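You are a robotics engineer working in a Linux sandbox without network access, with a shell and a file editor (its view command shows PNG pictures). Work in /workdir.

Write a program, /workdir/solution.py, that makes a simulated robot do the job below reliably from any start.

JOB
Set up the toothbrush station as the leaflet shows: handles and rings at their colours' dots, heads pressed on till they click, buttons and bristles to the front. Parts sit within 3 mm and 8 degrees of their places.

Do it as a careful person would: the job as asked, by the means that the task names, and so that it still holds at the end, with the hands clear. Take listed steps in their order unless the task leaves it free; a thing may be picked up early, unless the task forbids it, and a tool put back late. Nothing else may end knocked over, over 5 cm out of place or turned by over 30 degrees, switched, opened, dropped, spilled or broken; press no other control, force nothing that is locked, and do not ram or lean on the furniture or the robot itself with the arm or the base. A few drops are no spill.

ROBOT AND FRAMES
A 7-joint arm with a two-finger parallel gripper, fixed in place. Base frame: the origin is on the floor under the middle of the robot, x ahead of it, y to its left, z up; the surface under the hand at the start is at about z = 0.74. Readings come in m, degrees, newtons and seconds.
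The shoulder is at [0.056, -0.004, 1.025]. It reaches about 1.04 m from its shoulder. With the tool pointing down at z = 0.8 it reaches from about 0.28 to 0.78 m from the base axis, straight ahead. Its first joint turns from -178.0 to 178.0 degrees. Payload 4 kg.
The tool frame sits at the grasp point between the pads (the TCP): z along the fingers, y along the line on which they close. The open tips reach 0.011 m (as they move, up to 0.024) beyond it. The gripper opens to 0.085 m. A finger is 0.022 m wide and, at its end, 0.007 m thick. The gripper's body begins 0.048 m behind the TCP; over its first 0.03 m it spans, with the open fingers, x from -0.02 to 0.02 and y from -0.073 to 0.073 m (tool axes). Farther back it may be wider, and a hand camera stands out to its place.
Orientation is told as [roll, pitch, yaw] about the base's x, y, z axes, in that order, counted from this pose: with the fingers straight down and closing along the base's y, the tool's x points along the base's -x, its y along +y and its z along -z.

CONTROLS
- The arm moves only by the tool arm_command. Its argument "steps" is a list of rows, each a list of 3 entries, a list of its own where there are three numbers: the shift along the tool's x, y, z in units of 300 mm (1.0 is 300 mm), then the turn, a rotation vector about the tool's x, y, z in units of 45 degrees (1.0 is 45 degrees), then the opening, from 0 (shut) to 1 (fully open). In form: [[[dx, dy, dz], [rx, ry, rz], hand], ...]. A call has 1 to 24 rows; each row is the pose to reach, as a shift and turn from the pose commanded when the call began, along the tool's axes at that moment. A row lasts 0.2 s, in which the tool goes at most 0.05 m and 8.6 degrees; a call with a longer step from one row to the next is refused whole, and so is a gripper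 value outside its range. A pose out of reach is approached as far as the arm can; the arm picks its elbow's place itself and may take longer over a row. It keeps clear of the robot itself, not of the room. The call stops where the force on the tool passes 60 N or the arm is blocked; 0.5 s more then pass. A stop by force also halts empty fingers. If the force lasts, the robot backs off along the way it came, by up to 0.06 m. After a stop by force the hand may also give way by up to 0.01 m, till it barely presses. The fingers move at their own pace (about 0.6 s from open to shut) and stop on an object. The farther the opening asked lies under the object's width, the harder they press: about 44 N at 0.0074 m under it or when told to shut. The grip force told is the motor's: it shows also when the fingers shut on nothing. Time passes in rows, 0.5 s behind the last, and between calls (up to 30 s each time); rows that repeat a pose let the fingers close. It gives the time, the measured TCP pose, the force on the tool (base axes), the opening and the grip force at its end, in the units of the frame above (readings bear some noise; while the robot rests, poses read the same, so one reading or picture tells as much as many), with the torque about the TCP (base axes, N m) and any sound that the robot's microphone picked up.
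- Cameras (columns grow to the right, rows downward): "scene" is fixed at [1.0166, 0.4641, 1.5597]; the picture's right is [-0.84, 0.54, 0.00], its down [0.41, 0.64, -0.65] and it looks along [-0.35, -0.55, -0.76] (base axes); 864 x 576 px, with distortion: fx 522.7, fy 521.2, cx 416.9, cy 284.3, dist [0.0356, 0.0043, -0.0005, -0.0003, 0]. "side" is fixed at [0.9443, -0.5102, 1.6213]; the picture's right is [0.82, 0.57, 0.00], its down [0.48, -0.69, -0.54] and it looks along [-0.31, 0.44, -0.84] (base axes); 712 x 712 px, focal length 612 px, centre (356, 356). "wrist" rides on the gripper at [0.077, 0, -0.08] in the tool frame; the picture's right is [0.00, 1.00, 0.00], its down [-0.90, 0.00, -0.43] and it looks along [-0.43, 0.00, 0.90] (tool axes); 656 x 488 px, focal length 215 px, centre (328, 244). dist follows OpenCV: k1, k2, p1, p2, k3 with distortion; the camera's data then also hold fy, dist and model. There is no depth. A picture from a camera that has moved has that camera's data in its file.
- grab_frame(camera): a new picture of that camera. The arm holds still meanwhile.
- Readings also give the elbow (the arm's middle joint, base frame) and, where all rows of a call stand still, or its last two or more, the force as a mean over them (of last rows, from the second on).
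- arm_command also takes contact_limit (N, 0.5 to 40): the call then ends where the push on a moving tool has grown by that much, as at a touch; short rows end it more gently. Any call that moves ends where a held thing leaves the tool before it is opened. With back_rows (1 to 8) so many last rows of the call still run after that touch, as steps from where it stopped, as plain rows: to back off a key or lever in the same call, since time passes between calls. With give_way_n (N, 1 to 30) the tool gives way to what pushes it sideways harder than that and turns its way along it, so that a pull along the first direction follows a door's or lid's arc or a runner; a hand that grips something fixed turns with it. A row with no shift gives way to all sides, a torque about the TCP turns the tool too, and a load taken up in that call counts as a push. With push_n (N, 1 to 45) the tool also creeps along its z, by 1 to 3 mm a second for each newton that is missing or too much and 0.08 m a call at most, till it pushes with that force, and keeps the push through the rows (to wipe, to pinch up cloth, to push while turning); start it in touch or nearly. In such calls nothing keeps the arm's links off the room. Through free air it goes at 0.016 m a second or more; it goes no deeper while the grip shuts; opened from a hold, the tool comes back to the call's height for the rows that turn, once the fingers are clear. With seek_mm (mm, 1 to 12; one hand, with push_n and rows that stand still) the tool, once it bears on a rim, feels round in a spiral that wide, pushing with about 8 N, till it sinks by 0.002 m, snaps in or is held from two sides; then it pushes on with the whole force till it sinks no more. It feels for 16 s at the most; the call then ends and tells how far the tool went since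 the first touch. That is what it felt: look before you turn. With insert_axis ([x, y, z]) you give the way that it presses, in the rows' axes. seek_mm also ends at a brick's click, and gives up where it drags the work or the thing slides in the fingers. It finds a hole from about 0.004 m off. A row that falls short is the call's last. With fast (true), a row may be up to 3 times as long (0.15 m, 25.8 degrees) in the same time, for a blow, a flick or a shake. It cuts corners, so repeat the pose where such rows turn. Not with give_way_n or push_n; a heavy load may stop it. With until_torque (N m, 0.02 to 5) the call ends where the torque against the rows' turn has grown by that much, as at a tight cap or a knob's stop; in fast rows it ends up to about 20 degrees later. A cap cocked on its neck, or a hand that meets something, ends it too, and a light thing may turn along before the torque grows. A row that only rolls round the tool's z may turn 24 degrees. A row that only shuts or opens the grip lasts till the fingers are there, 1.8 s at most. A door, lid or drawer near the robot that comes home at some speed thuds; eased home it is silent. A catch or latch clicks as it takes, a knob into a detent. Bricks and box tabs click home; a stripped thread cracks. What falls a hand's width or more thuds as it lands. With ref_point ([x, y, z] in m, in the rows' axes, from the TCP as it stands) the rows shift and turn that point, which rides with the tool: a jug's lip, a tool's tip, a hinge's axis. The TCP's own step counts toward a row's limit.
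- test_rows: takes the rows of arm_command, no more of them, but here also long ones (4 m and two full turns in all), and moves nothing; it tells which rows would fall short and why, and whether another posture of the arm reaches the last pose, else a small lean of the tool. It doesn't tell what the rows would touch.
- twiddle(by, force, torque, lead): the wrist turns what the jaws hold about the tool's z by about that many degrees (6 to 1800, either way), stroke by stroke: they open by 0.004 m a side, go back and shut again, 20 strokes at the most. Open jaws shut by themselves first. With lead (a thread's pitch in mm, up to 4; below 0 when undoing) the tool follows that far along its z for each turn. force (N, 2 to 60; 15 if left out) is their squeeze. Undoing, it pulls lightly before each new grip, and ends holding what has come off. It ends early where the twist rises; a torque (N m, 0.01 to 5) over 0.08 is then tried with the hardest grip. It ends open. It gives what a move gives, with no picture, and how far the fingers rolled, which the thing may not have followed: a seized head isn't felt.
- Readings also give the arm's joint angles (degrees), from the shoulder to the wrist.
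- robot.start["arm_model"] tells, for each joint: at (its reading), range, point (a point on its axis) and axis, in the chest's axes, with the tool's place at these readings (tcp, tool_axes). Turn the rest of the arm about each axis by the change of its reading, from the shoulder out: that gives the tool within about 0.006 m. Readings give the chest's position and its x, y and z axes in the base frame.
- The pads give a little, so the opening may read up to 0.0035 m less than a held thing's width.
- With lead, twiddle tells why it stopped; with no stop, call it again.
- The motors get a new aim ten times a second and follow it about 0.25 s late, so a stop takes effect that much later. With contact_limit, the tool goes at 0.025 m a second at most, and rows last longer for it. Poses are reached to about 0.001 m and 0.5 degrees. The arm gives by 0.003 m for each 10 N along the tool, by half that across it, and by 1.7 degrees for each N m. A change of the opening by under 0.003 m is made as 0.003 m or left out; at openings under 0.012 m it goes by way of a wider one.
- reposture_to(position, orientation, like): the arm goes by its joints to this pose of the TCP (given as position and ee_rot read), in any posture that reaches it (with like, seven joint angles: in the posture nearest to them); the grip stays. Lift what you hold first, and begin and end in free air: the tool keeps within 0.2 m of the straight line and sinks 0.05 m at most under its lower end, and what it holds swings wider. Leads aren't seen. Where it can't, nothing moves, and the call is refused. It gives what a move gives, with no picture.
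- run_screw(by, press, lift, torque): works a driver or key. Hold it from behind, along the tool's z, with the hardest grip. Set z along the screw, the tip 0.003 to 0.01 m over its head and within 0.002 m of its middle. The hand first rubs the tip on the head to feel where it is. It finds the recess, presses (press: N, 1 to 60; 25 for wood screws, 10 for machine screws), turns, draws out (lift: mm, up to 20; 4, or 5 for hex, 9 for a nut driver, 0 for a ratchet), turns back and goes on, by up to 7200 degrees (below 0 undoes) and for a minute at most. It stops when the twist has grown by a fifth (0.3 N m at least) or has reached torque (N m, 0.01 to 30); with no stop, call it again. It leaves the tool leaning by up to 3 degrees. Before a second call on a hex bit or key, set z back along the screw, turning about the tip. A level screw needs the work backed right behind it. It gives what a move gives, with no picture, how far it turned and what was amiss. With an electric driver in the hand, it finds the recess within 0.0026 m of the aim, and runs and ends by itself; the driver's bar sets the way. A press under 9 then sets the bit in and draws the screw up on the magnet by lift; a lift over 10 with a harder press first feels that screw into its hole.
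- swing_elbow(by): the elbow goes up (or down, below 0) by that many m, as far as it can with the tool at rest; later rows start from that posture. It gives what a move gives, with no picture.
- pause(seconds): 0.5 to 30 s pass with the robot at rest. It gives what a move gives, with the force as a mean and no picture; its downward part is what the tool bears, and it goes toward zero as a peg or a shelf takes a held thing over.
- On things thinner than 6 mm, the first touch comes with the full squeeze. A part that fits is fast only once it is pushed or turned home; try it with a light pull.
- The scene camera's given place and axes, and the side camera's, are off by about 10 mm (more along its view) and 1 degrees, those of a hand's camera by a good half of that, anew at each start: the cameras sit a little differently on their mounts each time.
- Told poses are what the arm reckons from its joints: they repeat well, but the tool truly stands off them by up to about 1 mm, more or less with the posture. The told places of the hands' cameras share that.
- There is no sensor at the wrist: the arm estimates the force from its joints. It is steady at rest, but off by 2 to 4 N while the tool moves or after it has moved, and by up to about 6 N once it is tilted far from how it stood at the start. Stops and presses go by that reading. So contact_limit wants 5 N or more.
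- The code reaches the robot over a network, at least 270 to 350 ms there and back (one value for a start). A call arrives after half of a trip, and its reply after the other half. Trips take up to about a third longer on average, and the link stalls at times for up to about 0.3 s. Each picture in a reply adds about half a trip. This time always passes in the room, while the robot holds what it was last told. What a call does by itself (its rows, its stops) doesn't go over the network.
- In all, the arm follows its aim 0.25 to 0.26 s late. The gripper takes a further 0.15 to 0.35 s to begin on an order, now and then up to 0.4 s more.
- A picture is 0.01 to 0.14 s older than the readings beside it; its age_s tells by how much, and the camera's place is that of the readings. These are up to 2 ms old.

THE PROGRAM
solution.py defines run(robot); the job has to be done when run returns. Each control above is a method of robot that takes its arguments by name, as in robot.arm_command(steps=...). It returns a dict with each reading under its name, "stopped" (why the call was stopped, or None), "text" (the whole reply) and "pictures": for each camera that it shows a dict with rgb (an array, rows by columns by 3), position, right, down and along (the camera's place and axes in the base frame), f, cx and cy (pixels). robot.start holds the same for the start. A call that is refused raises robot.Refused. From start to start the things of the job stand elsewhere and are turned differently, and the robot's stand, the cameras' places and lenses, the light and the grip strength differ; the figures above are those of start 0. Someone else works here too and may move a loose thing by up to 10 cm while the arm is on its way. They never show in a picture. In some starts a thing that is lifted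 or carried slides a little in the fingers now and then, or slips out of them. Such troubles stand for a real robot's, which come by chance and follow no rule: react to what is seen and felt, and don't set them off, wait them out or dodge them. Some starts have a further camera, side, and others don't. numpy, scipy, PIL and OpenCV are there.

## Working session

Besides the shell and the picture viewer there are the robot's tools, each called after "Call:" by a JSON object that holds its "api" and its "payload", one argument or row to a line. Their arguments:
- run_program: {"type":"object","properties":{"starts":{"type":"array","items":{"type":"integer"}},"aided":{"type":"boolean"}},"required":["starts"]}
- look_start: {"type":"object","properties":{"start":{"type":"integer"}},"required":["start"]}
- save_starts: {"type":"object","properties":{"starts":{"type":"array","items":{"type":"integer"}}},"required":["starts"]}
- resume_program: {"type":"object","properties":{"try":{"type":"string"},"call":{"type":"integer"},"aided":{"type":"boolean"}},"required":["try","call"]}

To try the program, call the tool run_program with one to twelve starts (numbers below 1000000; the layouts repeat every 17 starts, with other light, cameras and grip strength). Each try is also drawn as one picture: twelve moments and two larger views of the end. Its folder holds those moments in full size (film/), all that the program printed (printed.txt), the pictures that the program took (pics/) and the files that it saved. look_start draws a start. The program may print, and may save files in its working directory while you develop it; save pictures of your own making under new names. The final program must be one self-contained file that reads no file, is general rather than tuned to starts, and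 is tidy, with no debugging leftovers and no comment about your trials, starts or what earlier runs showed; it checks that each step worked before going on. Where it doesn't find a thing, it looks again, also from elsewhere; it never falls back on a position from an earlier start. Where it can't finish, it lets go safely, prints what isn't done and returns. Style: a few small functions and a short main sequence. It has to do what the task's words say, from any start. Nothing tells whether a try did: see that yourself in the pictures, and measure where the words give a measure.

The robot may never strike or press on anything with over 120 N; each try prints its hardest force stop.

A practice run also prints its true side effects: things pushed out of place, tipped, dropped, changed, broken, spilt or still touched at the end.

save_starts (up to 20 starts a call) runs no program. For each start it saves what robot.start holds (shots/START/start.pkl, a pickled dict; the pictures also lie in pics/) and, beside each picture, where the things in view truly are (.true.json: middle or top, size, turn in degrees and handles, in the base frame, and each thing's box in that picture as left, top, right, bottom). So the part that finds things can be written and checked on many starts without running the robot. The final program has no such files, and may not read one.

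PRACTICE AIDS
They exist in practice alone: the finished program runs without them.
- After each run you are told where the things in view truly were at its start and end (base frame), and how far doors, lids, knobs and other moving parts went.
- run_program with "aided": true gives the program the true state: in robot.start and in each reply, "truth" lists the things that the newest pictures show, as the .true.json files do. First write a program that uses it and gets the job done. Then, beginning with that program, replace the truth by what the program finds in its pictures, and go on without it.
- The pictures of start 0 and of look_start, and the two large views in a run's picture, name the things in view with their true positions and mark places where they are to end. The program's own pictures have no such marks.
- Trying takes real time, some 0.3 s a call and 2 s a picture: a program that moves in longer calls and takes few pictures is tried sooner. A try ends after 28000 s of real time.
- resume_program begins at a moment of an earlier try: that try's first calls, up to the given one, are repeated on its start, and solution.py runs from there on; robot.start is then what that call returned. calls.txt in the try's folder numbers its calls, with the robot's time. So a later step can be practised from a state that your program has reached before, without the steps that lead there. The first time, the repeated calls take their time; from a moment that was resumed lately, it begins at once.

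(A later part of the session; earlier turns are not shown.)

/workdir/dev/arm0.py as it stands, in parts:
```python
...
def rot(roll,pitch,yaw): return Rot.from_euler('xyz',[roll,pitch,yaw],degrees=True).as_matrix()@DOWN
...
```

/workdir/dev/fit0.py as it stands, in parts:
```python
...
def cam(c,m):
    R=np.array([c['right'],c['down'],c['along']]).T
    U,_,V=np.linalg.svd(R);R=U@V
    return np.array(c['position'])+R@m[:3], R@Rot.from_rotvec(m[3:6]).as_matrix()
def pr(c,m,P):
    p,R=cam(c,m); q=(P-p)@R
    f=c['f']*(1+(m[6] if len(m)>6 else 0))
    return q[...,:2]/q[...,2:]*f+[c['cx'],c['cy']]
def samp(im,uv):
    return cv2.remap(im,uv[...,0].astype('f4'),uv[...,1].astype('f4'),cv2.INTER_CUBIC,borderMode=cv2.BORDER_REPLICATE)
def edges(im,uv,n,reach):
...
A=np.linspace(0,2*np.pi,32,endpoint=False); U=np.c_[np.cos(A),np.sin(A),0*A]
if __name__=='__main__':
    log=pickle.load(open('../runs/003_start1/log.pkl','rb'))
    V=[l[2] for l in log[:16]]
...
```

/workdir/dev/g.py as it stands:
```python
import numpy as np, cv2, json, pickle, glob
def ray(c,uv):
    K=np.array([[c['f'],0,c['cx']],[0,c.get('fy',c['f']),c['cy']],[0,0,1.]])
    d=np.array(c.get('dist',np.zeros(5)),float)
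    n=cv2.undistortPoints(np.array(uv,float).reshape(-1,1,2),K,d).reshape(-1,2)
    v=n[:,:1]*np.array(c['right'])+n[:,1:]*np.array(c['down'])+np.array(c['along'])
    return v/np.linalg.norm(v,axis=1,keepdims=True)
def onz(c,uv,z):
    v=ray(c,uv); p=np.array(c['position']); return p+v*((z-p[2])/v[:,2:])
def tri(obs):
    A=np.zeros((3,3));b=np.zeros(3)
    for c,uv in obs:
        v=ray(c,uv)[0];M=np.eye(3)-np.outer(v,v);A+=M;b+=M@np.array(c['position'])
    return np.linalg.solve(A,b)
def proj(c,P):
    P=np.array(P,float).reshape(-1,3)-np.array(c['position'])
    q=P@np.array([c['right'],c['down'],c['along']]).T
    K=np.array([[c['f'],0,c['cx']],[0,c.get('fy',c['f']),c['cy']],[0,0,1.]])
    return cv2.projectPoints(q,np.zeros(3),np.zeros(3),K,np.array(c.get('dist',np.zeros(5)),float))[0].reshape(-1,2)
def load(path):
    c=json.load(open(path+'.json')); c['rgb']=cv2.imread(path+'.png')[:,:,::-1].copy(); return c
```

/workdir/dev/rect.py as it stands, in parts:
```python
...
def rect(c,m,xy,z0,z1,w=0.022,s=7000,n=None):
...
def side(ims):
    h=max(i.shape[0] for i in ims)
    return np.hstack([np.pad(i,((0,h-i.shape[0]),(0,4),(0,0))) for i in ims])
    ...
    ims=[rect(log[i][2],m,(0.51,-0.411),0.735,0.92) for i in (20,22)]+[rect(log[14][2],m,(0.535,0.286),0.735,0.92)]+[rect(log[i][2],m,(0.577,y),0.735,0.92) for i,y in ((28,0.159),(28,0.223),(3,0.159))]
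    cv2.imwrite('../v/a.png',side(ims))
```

```bash
cd /workdir; head -36 runs/004_start14/printed.txt | cut -c1-110; cd dev; python3 -c "
from g import *
from arm0 import *
log=pickle.load(open('../runs/004_start14/log.pkl','rb'))
M=np.array([[0,-0.9026,-0.4305],[1,0,0],[0,-0.4305,0.9026]])
for i,l in enumerate(log):
    if l[1]!='wrist': continue
    R=rot(*l[4]);c=l[2]
    C=np.array([c['right'],c['down'],c['along']]).T
    print(i,l[0],((c['position']-l[3]-R@[0.077,0,-0.08])*1000).round(1),Rot.from_matrix(C@(R@M).T).as_rotvec(degrees=True).round(2))
"
```

```text
go [ 0.6  -0.05  1.06] 12 -> [0.6001, -0.0496, 1.0605] [0.1, -0.1, 90.3] [2.9, 33.1, 16.9, 59.0, -9.2, 89.2, -
    4.5 [0.6, -0.05, 1.0605] [0.1, -0.1, 90.1] [-0.7, 0.6, -0.7]
    5.8 [0.6, -0.05, 1.0604] [0.1, -0.1, 90.1] [-0.6, 0.6, -0.7]
    7.1 [0.6, -0.05, 1.0605] [0.1, -0.1, 90.1] [-0.6, 0.5, -0.8]
go [ 0.65 -0.    1.  ] 12 -> [0.6497, 0.0002, 1.0001] [0.2, -0.1, 179.0] [-1.1, 41.3, -2.4, 54.4, 1.8, 84.3, -
    11.7 [0.6497, -0.0, 0.9999] [0.1, -0.1, 178.8] [0.9, 1.4, 0.5]
    13.0 [0.6497, -0.0, 0.9999] [0.1, -0.1, 178.8] [0.9, 1.4, 0.6]
    14.4 [0.6497, 0.0001, 0.9999] [0.1, -0.1, 178.8] [0.9, 1.4, 0.4]
go [0.6503 0.     1.    ] 1 -> [0.6497, 0.0001, 0.9999] [0.1, -0.1, 178.8] [-1.1, 41.3, -2.4, 54.5, 1.7, 84.3,
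    16.8 [0.6497, -0.0, 0.9999] [0.1, -0.1, 178.8] [0.9, 1.3, 0.6]
    18.1 [0.6497, -0.0, 0.9999] [0.1, -0.1, 178.8] [0.9, 1.3, 0.5]
    19.4 [0.6497, -0.0, 0.9999] [0.1, -0.1, 178.8] [0.9, 1.3, 0.5]
go [0.6506 0.     1.    ] 1 -> [0.6505, 0.0009, 1.0] [0.1, -0.1, 178.8] [-1.0, 41.4, -2.4, 54.3, 1.7, 84.4, -2
    21.8 [0.6505, 0.0008, 1.0] [0.1, -0.1, 178.8] [0.8, 1.1, 1.4]
    23.2 [0.6505, 0.0009, 1.0] [0.1, -0.1, 178.8] [0.8, 1.1, 1.4]
    24.5 [0.6505, 0.0008, 1.0] [0.1, -0.1, 178.8] [0.9, 1.0, 1.2]
go [0.6503 0.     1.    ] 1 -> [0.6505, 0.0009, 1.0] [0.1, -0.1, 178.8] [-1.0, 41.4, -2.4, 54.3, 1.7, 84.4, -2
    26.9 [0.6505, 0.0008, 1.0] [0.1, -0.1, 178.8] [0.7, 1.1, 1.2]
    28.2 [0.6505, 0.0009, 1.0] [0.1, -0.1, 178.8] [0.8, 1.1, 1.3]
    29.6 [0.6505, 0.0008, 1.0] [0.1, -0.1, 178.8] [0.8, 1.1, 1.2]
go [6.503e-01 5.000e-04 1.000e+00] 1 -> [0.6505, 0.0009, 1.0] [0.1, -0.1, 178.8] [-1.0, 41.4, -2.4, 54.3, 1.7,
    31.9 [0.6505, 0.0008, 1.0] [0.1, -0.1, 178.8] [0.8, 1.2, 1.3]
    33.3 [0.6505, 0.0009, 1.0] [0.1, -0.1, 178.8] [0.7, 1.1, 1.3]
    34.6 [0.6505, 0.0008, 1.0] [0.1, -0.1, 178.8] [0.7, 1.1, 1.3]
go [6.503e-01 5.000e-04 9.900e-01] 1 -> [0.6507, 0.0008, 0.9894] [0.1, -0.1, 178.8] [-1.0, 41.7, -2.4, 55.7, 1
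    37.0 [0.6506, 0.0008, 0.9898] [0.1, 0.0, 178.8] [0.8, 0.1, 1.0]
    38.3 [0.6506, 0.0008, 0.9898] [0.1, -0.1, 178.8] [0.9, 0.1, 1.0]
    39.7 [0.6506, 0.0008, 0.9898] [0.1, -0.1, 178.8] [0.8, 0.1, 1.0]
go [6.503e-01 5.000e-04 9.800e-01] 1 -> [0.6501, 0.0008, 0.9795] [0.1, -0.1, 178.8] [-1.0, 41.9, -2.4, 57.2, 1
    42.1 [0.6501, 0.0008, 0.9803] [0.1, -0.1, 178.8] [1.3, 0.8, -1.0]
    43.4 [0.6501, 0.0008, 0.9803] [0.1, -0.1, 178.8] [1.3, 0.8, -0.9]
    44.8 [0.6501, 0.0008, 0.9803] [0.1, -0.1, 178.8] [1.2, 0.8, -1.0]
go [0.62 0.03 1.  ] 2 -> [0.62, 0.0305, 0.9997] [0.1, 0.0, 179.8] [1.6, 36.7, -3.0, 63.1, 1.9, 80.2, -4.5] [-0
go [0.62 0.03 0.88] 3 -> [0.6203, 0.0302, 0.8804] [0.1, -0.1, 179.8] [1.5, 42.4, -2.7, 75.3, 2.1, 62.4, -4.7] 
go [0.62 0.03 0.88] 4 -> [0.6196, 0.0301, 0.8803] [0.3, 24.9, -179.8] [4.1, 30.4, 0.1, 105.8, 5.5, 19.1, -8.6]
go [0.62 0.03 0.9 ] 6 -> [0.6203, 0.0302, 0.9002] [-0.1, -15.0, -179.9] [1.5, 53.2, -2.6, 51.2, 1.1, 90.6, -3.
0 base [-0.4  1.2 -0.1] [-0.14 -0.03 -0.03]
1 base [-0.3  1.2 -0.5] [-0.14  0.06 -0.02]
2 base [-0.2  1.2 -0.3] [-0.11  0.03 -0.04]
3 base [-0.2  1.3  0.1] [-0.07 -0.05 -0.08]
4 base [-0.4  1.2 -0.4] [-0.08  0.01 -0.01]
5 base [-0.5  1.3 -0.4] [-0.1  -0.02 -0.01]
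6 base [-0.7  1.2 -0.1] [-0.09  0.03 -0.04]
7 base [-0.4  1.3  0. ] [-0.05  0.03 -0.07]
8 base [-0.3  0.9 -0. ] [-0.06 -0.01 -0.08]
9 base [-0.4  1.  -0.1] [-0.06  0.02 -0.05]
22 hand [-0.2  1.4 -0.2] [-0.08  0.01 -0.06]
27 hand [-0.4  1.3 -0.1] [-0.05 -0.01  0.  ]
28 tube [-0.6  1.2  0. ] [-0.08 -0.05  0.02]
29 tube [-0.4  1.2 -0.1] [-0.14 -0.02 -0.05]
30 tube [-0.   1.1 -0.3] [-0.09  0.08 -0.03]
31 tube [-0.3  1.3 -0.4] [-0.06  0.02 -0.05]
32 tube [-0.3  1.4  0.1] [-0.1  -0.    0.01]
33 tube [-0.5  1.  -0.1] [-0.08 -0.02 -0.03]
34 timer [-0.4  1.1 -0.4] [-0.11  0.   -0.04]
35 timer [-0.9  1.  -0.1] [-0.05  0.02 -0.01]
```

```bash
cd /workdir/dev; cat > fit2.py <<'EOF'
from fit0 import *
from arm0 import rot
import sys
log=pickle.load(open('../runs/004_start14/log.pkl','rb'))
M=np.array([[0,-0.9026,-0.4305],[1,0,0],[0,-0.4305,0.9026]])
def told(l,mode):
    c=dict(l[2])
    if mode>0:
        R=rot(*l[4]); 
        if mode==2:
            C=np.array([c['right'],c['down'],c['along']]).T; R=C@M.T
        c['position']=l[3]+R@[0.077,0,-0.08]; c['right'],c['down'],c['along']=(R@M).T
    return c
L=np.array([[0,y,0.019] for y in (-0.084,-0.028,0.028,0.084)]+[[0.031,y,0.0069] for y in (-0.084,-0.028,0.028,0.084)]+[[0.061,0.056,0.013],[0.061,-0.056,0.014]])
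def pts(x):
    R=Rot.from_rotvec([0,0,x[9]]).as_matrix()
    ctr=x[6:9]+np.c_[L[:,:2],np.zeros(10)]@R.T
    return (ctr[:,None]+L[:,2,None,None]*U).reshape(-1,3),(ctr[:,None]+(L[:,2,None,None])*(U+1e-3*U[:,[1,0,2]]*[-1,1,0])).reshape(-1,3)
for mode in (0,1,2):
  V=[told(l,mode) for l in log[:10]]
  ims=[cv2.GaussianBlur(c['rgb'].astype('f4'),(0,0),0.5) for c in V]
  x=np.r_[np.zeros(6),0.592,0.02,0.768,0]
  for reach in (12,12,7,5,3,2,1.5,1.5):
    obs=[]
    P,P3=pts(x)
    for c,im in zip(V,ims):
        uv=pr(c,x[:6],P); t=pr(c,x[:6],P3)-uv; n=np.c_[t[:,1],-t[:,0]]; n/=np.linalg.norm(n,axis=1,keepdims=True)
        d,g=edges(im,uv,n,reach)
        ok=(g>1.2)&(uv[:,0]>10)&(uv[:,0]<646)&(uv[:,1]>10)&(uv[:,1]<285)
        obs.append((ok,(uv+n*d[:,None])[ok],n[ok]))
    def res(x,sep=False):
        P=pts(x)[0]
        r=[((pr(c,x[:6],P[ok])-e)*n).sum(1) for c,(ok,e,n) in zip(V,obs)]
        return r if sep else np.concatenate(r)
    s=least_squares(res,x,loss='cauchy',f_scale=reach/5,x_scale=1e-3,max_nfev=30); x=s.x
  print(mode,np.median(abs(s.fun)).round(3),(x[:3]*1000).round(2),np.degrees(x[3:6]).round(3),x[6:9].round(5),np.degrees(x[9]))
  o=[]
  for r,(ok,e,n) in zip(res(x,True),obs):
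    w=abs(r)<1
    o.append(np.linalg.lstsq(n[w],r[w],rcond=None)[0].round(2))
  print(np.std(o,axis=0))
  np.save(f'm14_{mode}.npy',x)
from rect import rect,side
m=np.load('m14_1.npy')[:6]
ims=[rect(told(log[i],1),m,(0.562,0.292),0.735,0.885,w=0.026,s=6000) for i in (29,31,33)]+[rect(told(log[i],1),m,(0.545,0.355),0.735,0.885,s=6000) for i in (29,33,35)]
cv2.imwrite('../v/a.png',side(ims))
EOF
python3 fit2.py
```

```text
0 0.13 [ 6.01  1.97 -4.65] [-0.175 -0.071 -0.476] [0.59253 0.02077 0.76772] -0.1674281086727945
[0.05404628 0.07952358]
1 0.153 [ 5.14  1.57 -4.89] [-0.262  0.112 -0.608] [0.59303 0.01995 0.76812] 0.050075366294388586
[0.11137325 0.12955308]
2 0.133 [ 5.51  1.37 -4.79] [-0.3    0.038 -0.63 ] [0.59299 0.01969 0.76802] -0.0010251438676812513
[0.0608605 0.0781089]
```

View /workdir/v/a.png

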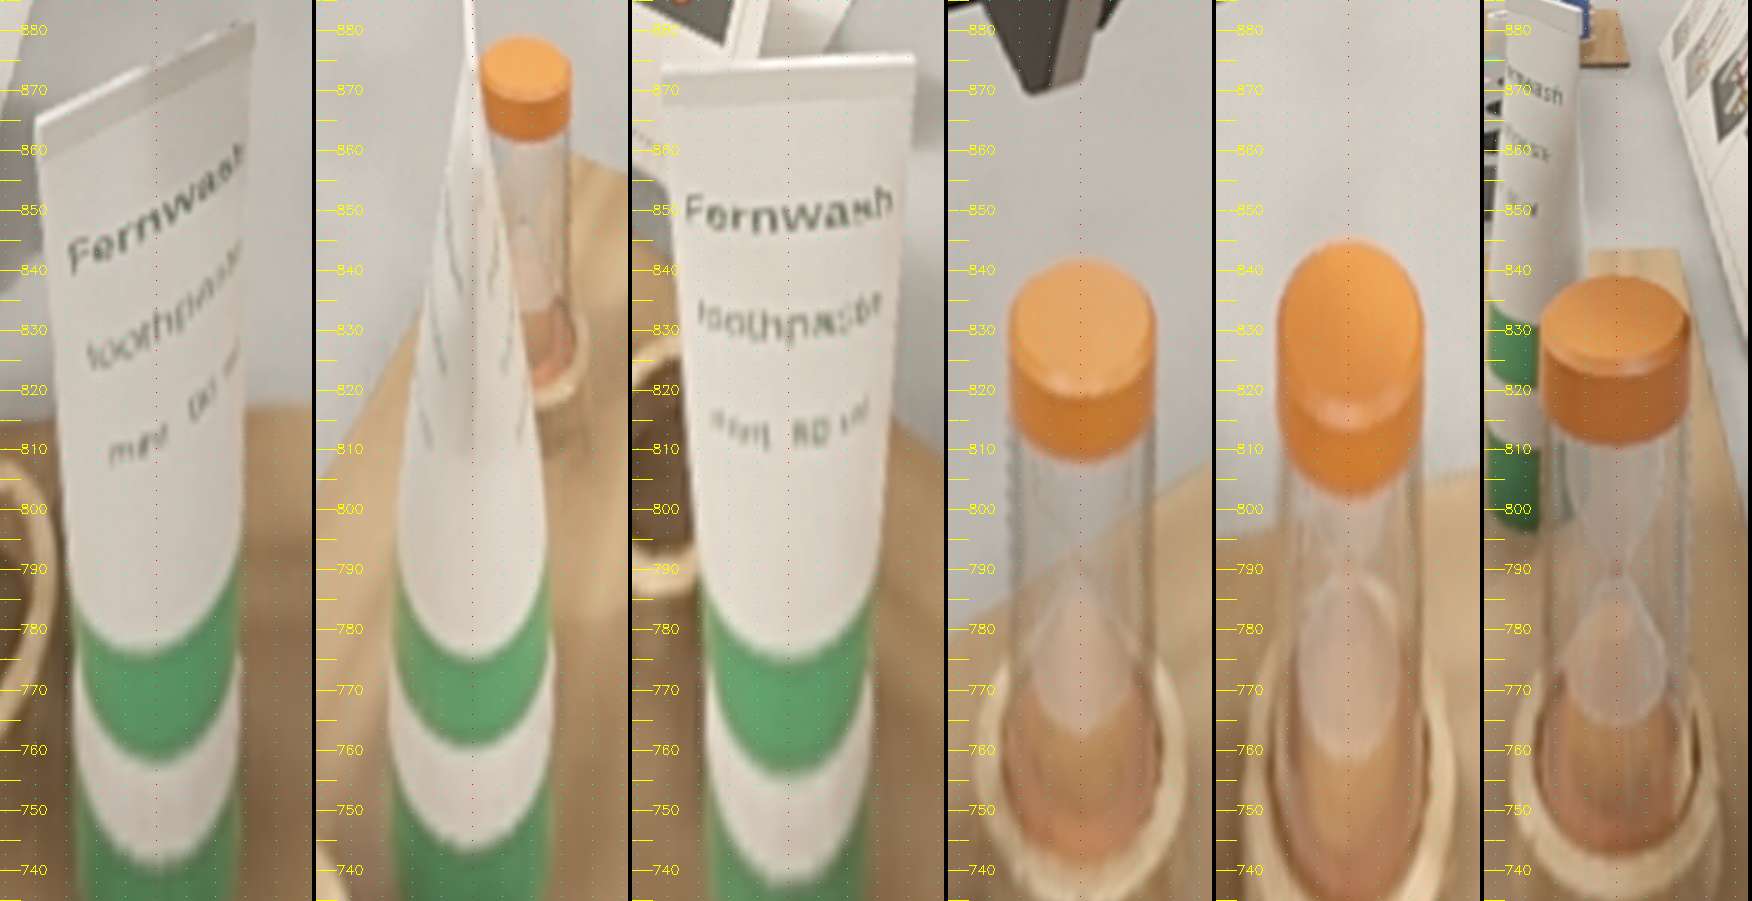

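```bash
cd /workdir/dev; cat > hand0.py <<'EOF'
from g import *
from arm0 import rot
from scipy.optimize import least_squares
from scipy.spatial.transform import Rotation as Rot
import itertools
log=pickle.load(open('../runs/004_start14/log.pkl','rb'))
def box(x,y,z): return np.array(list(itertools.product(x,y,z)))
def cyl(r,z): return np.array([[r*np.cos(a),r*np.sin(a),h] for h in z for a in np.linspace(0,6.28,24)])
def fingers(w):
    out=[]
    y=w/2+0.0078-0.0; a=np.arcsin((w/2-0.0054)/0.0575); tip=0.024-0.0575*(1-np.cos(a))
    for s in (1,-1):
        out.append(box((-.011,.011),(s*w/2,s*(w/2+.008)),(tip,tip-.0375)))
    return out
ims=[]
for i in (10,12,14,16,18,20,23,25):
    l=log[i];c=l[2];R=rot(*l[4]);p=np.array(l[3])
    ctr=proj(c,p+R@[0,0,-0.08])[0]; s=4; W=55
    x0,y0=int(ctr[0]-W*1.3),int(ctr[1]-W*1.6)
    im=cv2.resize(c['rgb'][y0:y0+int(W*3.2),x0:x0+int(W*2.6),::-1],None,fx=3.2,fy=3.2,interpolation=cv2.INTER_CUBIC); s=3.2
    im=(255*(im/255.)**0.6).astype('u1')
    for P in fingers(l[6])+[box((.065,.10),(-.015,.015),(-.075,-.11)),box((-.04,-.07),(-.015,.015),(-.075,-.12)),cyl(.0375,(-.075,-.14))]:
        uv=(proj(c,p+P@R.T)+OFF-[x0,y0]+.5)*s-.5 if (OFF:=np.array([0,0])) is not None else 0
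        cv2.polylines(im,[cv2.convexHull(uv.astype('i4'))],True,(0,255,0),1)
    cv2.putText(im,str(i)+' '+str(l[4][2]),(5,20),0,0.6,(0,255,255),2)
    ims.append(im)
cv2.imwrite('../v/a.png',np.vstack([np.hstack(ims[:4]),np.hstack(ims[4:])]))
EOF
python3 hand0.py
```

```text
(no output)
```

View /workdir/v/a.png

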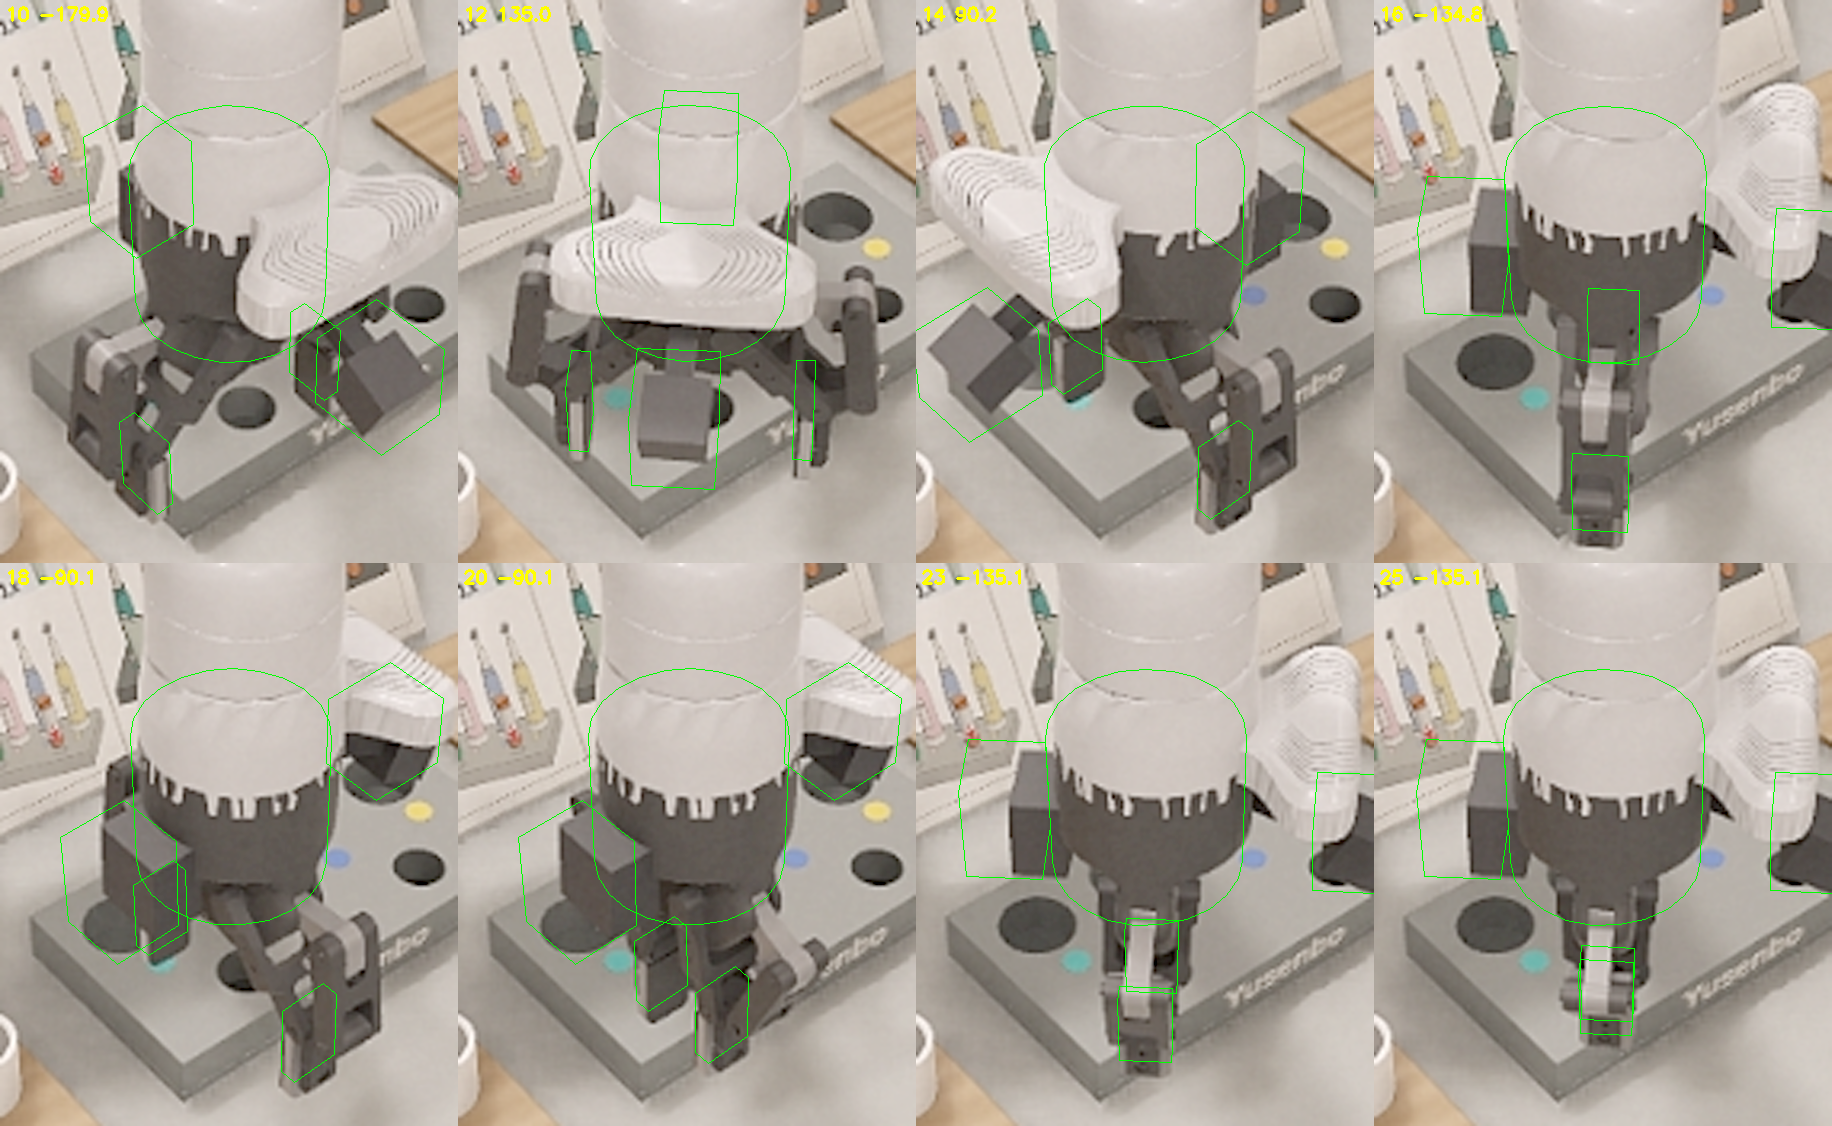

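```bash
cd /workdir
cd dev; cat > top.py <<'EOF'
from fit0 import *
from arm0 import rot
M=np.array([[0,-0.9026,-0.4305],[1,0,0],[0,-0.4305,0.9026]])
def top(c,m,xy,z,w=0.03,s=7000,circles=()):
    a,b=np.meshgrid(np.arange(-w,w,1/s),np.arange(-w,w,1/s))
    P=np.stack([xy[0]+b,xy[1]+a,z+0*a],-1)
    im=samp(c['rgb'],pr(c,m,P))[:,:,::-1].copy()
    im=(255*(im/255.)**0.7).astype('u1')
    for r,zz in circles:
        p,R=cam(c,m); Q=np.r_[xy,zz]+r*U; Q=p+(Q-p)*((z-p[2])/(Q[:,2:]-p[2]))
        for q in Q: cv2.circle(im,(int((q[1]-xy[1]+w)*s),int((q[0]-xy[0]+w)*s)),1,(0,255,0) if zz==z else (0,0,255),-1)
    return im
if __name__=='__main__':
    log=pickle.load(open('../runs/003_start1/log.pkl','rb')); m=np.load('m1.npy')[:6]
    V=[l[2] for l in log]
    r1=[top(V[i],m,xy,0.768,circles=[(r,.768),(r,.746)]) for i,xy,r in ((14,(.5422,-.003),.019),(15,(.5425,-.115),.019),(3,(.6031,.0251),.013),(3,(.6035,-.0869),.014))]
    r2=[top(V[i],m,xy,0.756,w=0.015,s=14000,circles=[(.0097,.756),(.0055,.756),(.0097,.748)]) for i,xy in ((29,(.654,.158)),(30,(.654,.158)))]
    r2+=[top(V[i],m,xy,0.784,circles=[(.018,.784),(.015,.784),(.018,.748),(.015,.751)]) for i,xy in ((24,(.664,-.301)),(16,(.602,-.421)))]
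    c=V[3]; a,b=np.meshgrid(np.arange(-.14,.14,1/6000),np.arange(-.05,.10,1/6000))
    im=samp(c['rgb'],pr(c,m,np.stack([.5423+b,-.031+a,.768+0*a],-1)))[:,:,::-1].copy()
    for k in range(-14,14): cv2.putText(im,str(k),(int((k/100+.14)*6000),20),0,.5,(0,255,255),1); cv2.line(im,(int((k/100+.14)*6000),0),(int((k/100+.14)*6000),150),(0,255,255),1)
    for k in range(-5,10): cv2.putText(im,str(k),(0,int((k/100+.05)*6000)),0,.5,(0,255,255),1); cv2.line(im,(0,int((k/100+.05)*6000)),(250,int((k/100+.05)*6000)),(0,255,255),1)
    rows=[np.hstack([i[:420,:420] for i in r]) for r in (r1,r2)]+[im[:,:1680]]
    cv2.imwrite('../v/a.png',np.vstack(rows))
EOF
python3 top.py
```

```text
(no output)
```

View /workdir/v/a.png

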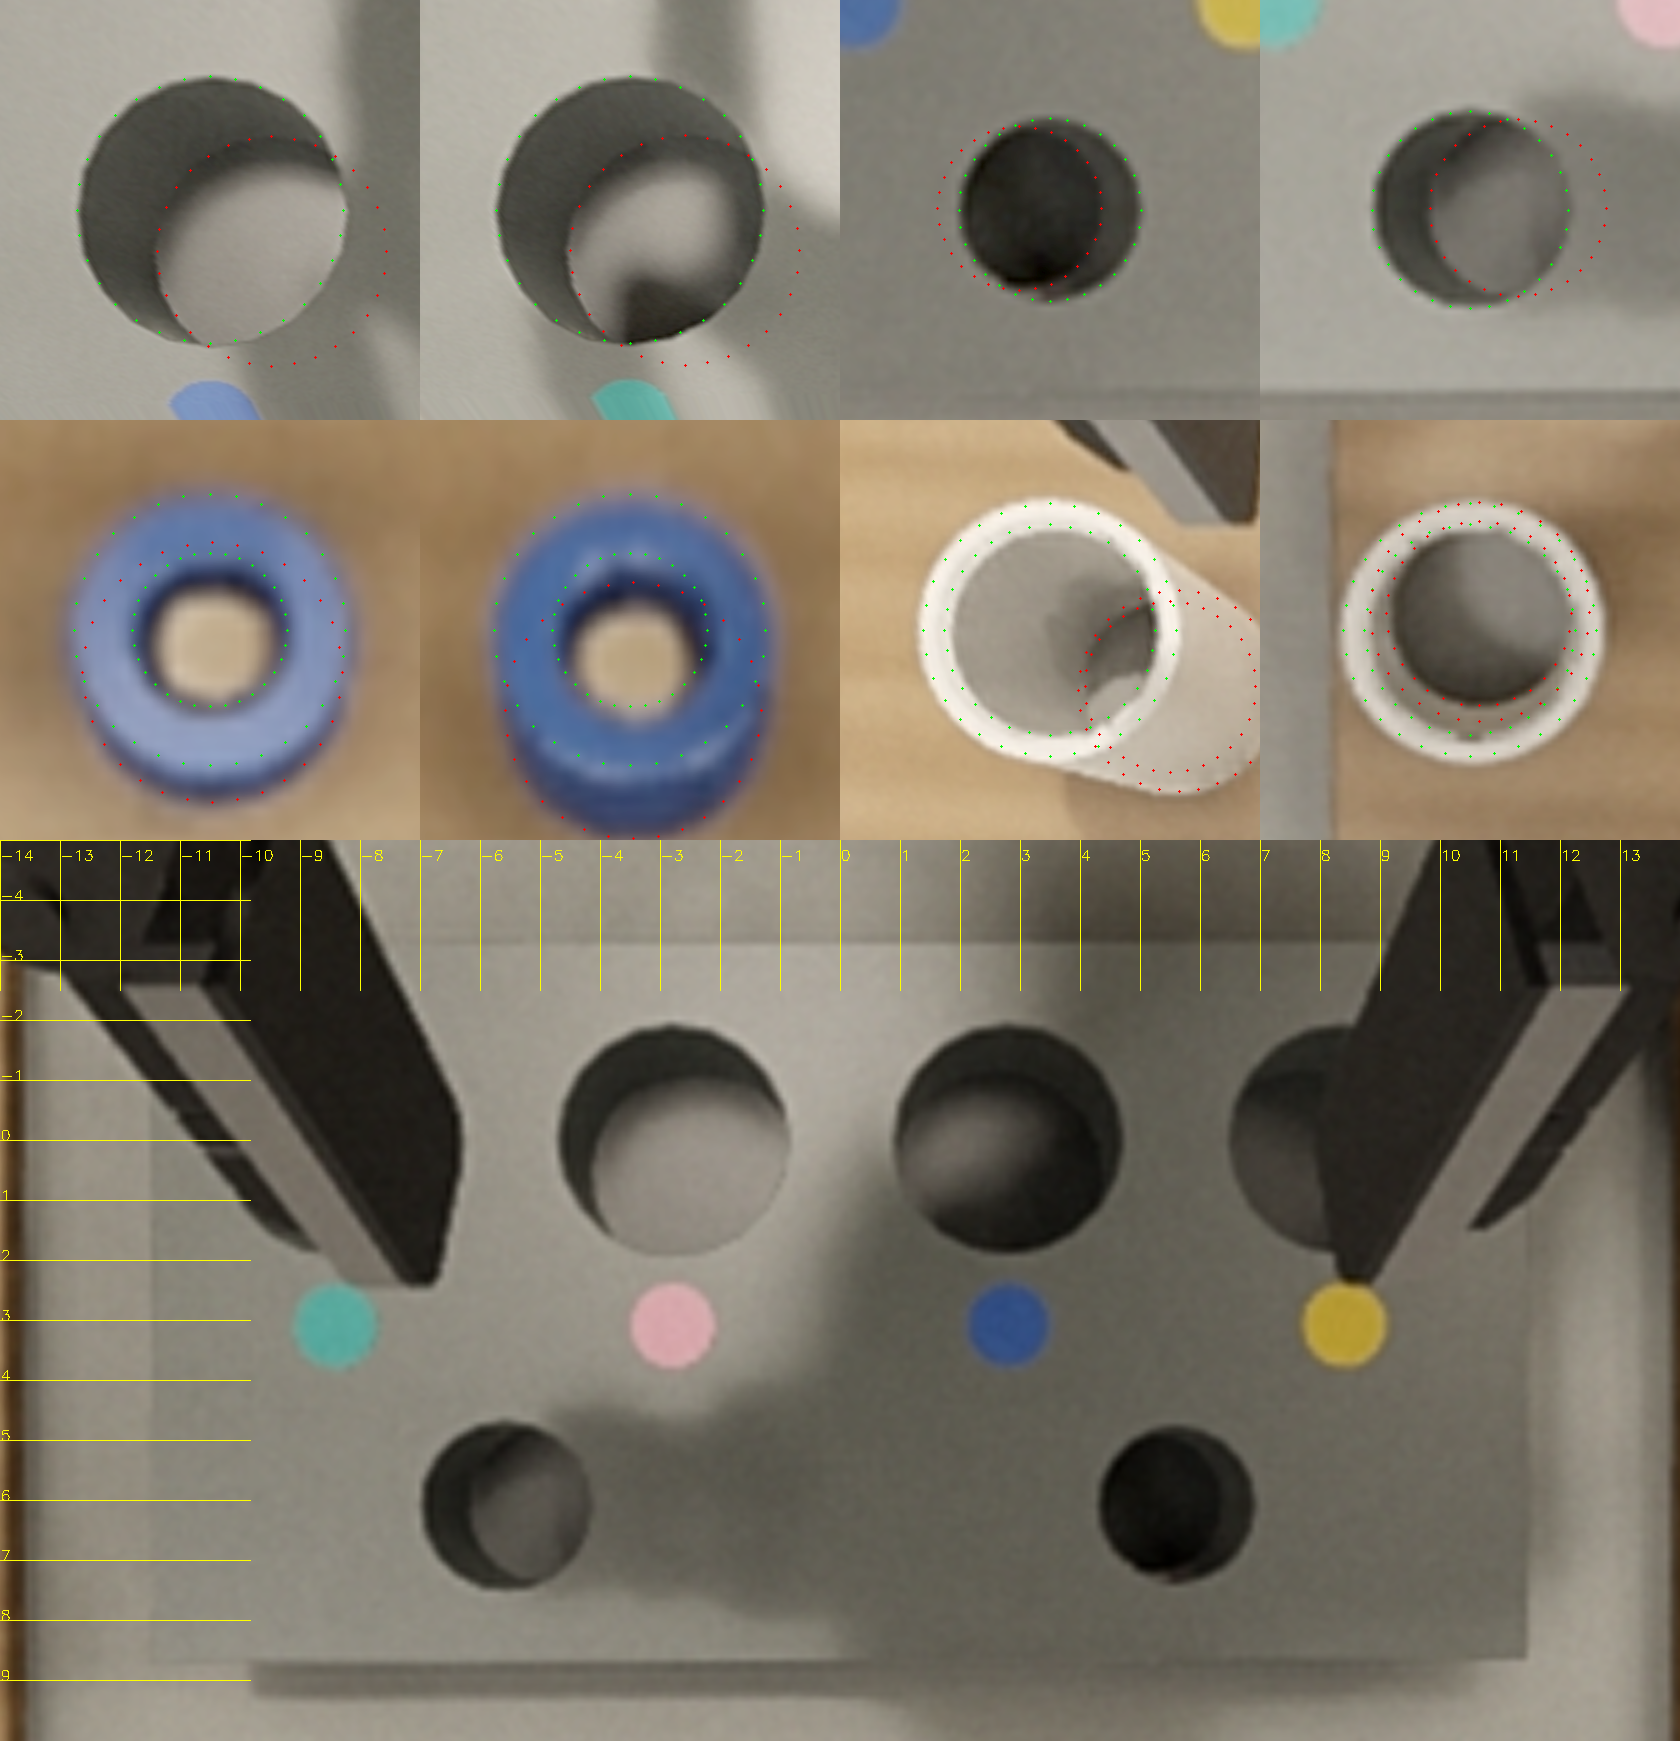

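```bash
cd /workdir
cd dev; cat > col0.py <<'EOF'
from g import *
import collections
S=collections.defaultdict(list)
for s in range(17):
  for cam in ('scene','side','wrist'):
    c=load(f'../shots/{s}/pics/000_{cam}'); T=json.load(open(f'../shots/{s}/pics/000_{cam}.true.json'))['things']
    rgb=c['rgb'].astype('f4')/255
    mx,mn=rgb.max(2),rgb.min(2)
    ne=(mx>0.4)&((mx-mn)<0.22*mx)&(mx<0.97)
    w=np.median(rgb[ne]/rgb[ne].mean(1,keepdims=True),axis=0)
    if cam!='side': print(s,cam,w.round(3),np.median(mx[ne]).round(2),end=' | ' if cam=='scene' else '\n')
    hsv=cv2.cvtColor(rgb/w.astype('f4'),cv2.COLOR_RGB2HSV)
    for t in T:
        x0,y0,x1,y1=t['box']; b=hsv[max(y0,0):y1,max(x0,0):x1].reshape(-1,3)
        if len(b)<60: continue
        n=t['name']; rng={'pink':(310,365),'yellow':(40,65),'teal':(155,195),'blue':(200,245),'mint':(100,158),'sand':(10,32),'brush':(190,230),'drip':(20,42)}[n.split()[0]]
        k=(b[:,0]>rng[0])&(b[:,0]<rng[1])&(b[:,1]>(0.62 if 'sand' in n else 0.18))&(b[:,2]>0.2)
        if k.sum()>10: S[n].append(np.r_[np.percentile(b[k,0],(15,50,85)),np.percentile(b[k,1],(15,50,85)),np.median(b[k,2])])
for n in sorted(S): a=np.array(S[n]); print(n,len(a),'\n  ',np.percentile(a,5,axis=0).round(2),'\n  ',np.percentile(a,95,axis=0).round(2))
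EOF
python3 col0.py
```

```text
0 scene [1.06  1.012 0.927] 0.66 | 0 wrist [1.036 1.008 0.957] 0.67Traceback (most recent call last):
  File "/workdir/dev/col0.py", line 14, in <module>
    x0,y0,x1,y1=t['box']; b=hsv[max(y0,0):y1,max(x0,0):x1].reshape(-1,3)
                ~^^^^^^^
KeyError: 'box'
```

```bash
cd /workdir/dev; sed -i "s/^    for t in T:/    for t in [t for t in T if 'box' in t]:/" col0.py; python3 col0.py
```

```text
0 scene [1.06  1.012 0.927] 0.66 | 0 wrist [1.036 1.008 0.957] 0.67
1 scene [1.059 1.008 0.932] 0.7 | 1 wrist [1.06  1.015 0.925] 0.67
2 scene [1.068 1.002 0.929] 0.76 | 2 wrist [1.071 1.    0.929] 0.74
3 scene [1.064 1.006 0.929] 0.67 | 3 wrist [1.072 1.006 0.922] 0.64
4 scene [1.049 1.009 0.941] 0.69 | 4 wrist [1.05  0.998 0.951] 0.75
5 scene [1.049 1.017 0.935] 0.7 | 5 wrist [1.02  1.016 0.965] 0.62
6 scene [1.028 1.018 0.954] 0.75 | 6 wrist [1.053 1.002 0.946] 0.71
7 scene [1.007 1.013 0.98 ] 0.76 | 7 wrist [1.024 1.009 0.966] 0.77
8 scene [1.04  1.004 0.955] 0.67 | 8 wrist [1.063 1.004 0.934] 0.62
9 scene [1.07  1.006 0.924] 0.62 | 9 wrist [1.08  1.008 0.912] 0.64
10 scene [1.04  1.014 0.945] 0.66 | 10 wrist [1.072 1.008 0.92 ] 0.7
11 scene [1.059 1.025 0.916] 0.71 | 11 wrist [1.072 1.014 0.914] 0.64
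12 scene [1.04  1.022 0.938] 0.68 | 12 wrist [1.056 1.019 0.925] 0.6
13 scene [1.067 1.004 0.93 ] 0.68 | 13 wrist [1.066 0.998 0.935] 0.67
14 scene [1.062 1.    0.938] 0.7 | 14 wrist [1.052 1.007 0.942] 0.74
15 scene [1.048 1.009 0.943] 0.72 | 15 wrist [1.041 1.01  0.948] 0.8
16 scene [1.045 1.01  0.944] 0.69 | 16 wrist [1.023 1.017 0.96 ] 0.7
blue brush handle 51 
   [220.96 222.35 224.7    0.35   0.52   0.58   0.39] 
   [223.35 225.3  230.03   0.5    0.63   0.66   0.57]
blue marker ring 48 
   [221.92 224.31 229.13   0.23   0.27   0.32   0.52] 
   [231.29 233.72 238.14   0.37   0.5    0.67   0.7 ]
brush head 92 
   [2.0949e+02 2.1120e+02 2.1309e+02 2.1000e-01 2.7000e-01 3.3000e-01
 5.6000e-01] 
   [216.37 218.1  221.59   0.26   0.41   0.51   0.73]
drip cup 196 
   [26.38 29.38 31.05  0.19  0.25  0.32  0.44] 
   [31.04 33.02 34.84  0.25  0.39  0.49  0.69]
mint toothpaste tube 49 
   [107.85 122.79 130.74   0.24   0.37   0.43   0.34] 
   [124.07 136.72 142.78   0.39   0.48   0.53   0.5 ]
pink brush handle 48 
   [3.3943e+02 3.4288e+02 3.4795e+02 2.7000e-01 3.1000e-01 3.5000e-01
 5.5000e-01] 
   [3.4578e+02 3.5078e+02 3.5470e+02 3.4000e-01 3.9000e-01 4.2000e-01
 7.3000e-01]
pink marker ring 46 
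   [3.3254e+02 3.3993e+02 3.5225e+02 1.9000e-01 2.1000e-01 2.8000e-01
 6.1000e-01] 
   [3.4390e+02 3.4945e+02 3.5640e+02 2.3000e-01 3.1000e-01 4.6000e-01
 8.6000e-01]
sand timer 50 
   [22.72 24.28 26.31  0.63  0.67  0.72  0.51] 
   [25.74 27.78 31.48  0.69  0.79  0.87  0.71]
teal brush handle 51 
   [165.33 171.54 175.78   0.34   0.51   0.57   0.36] 
   [173.83 177.62 179.98   0.49   0.6    0.63   0.53]
teal marker ring 48 
   [163.94 172.62 177.74   0.2    0.24   0.33   0.51] 
   [171.23 179.71 185.85   0.33   0.46   0.65   0.73]
yellow brush handle 49 
   [41.76 44.25 47.    0.4   0.74  0.78  0.52] 
   [46.13 48.98 50.43  0.63  0.79  0.84  0.74]
yellow marker ring 47 
   [41.83 45.7  47.71  0.31  0.38  0.62  0.64] 
   [43.45 47.51 50.7   0.52  0.61  0.95  0.84]
```

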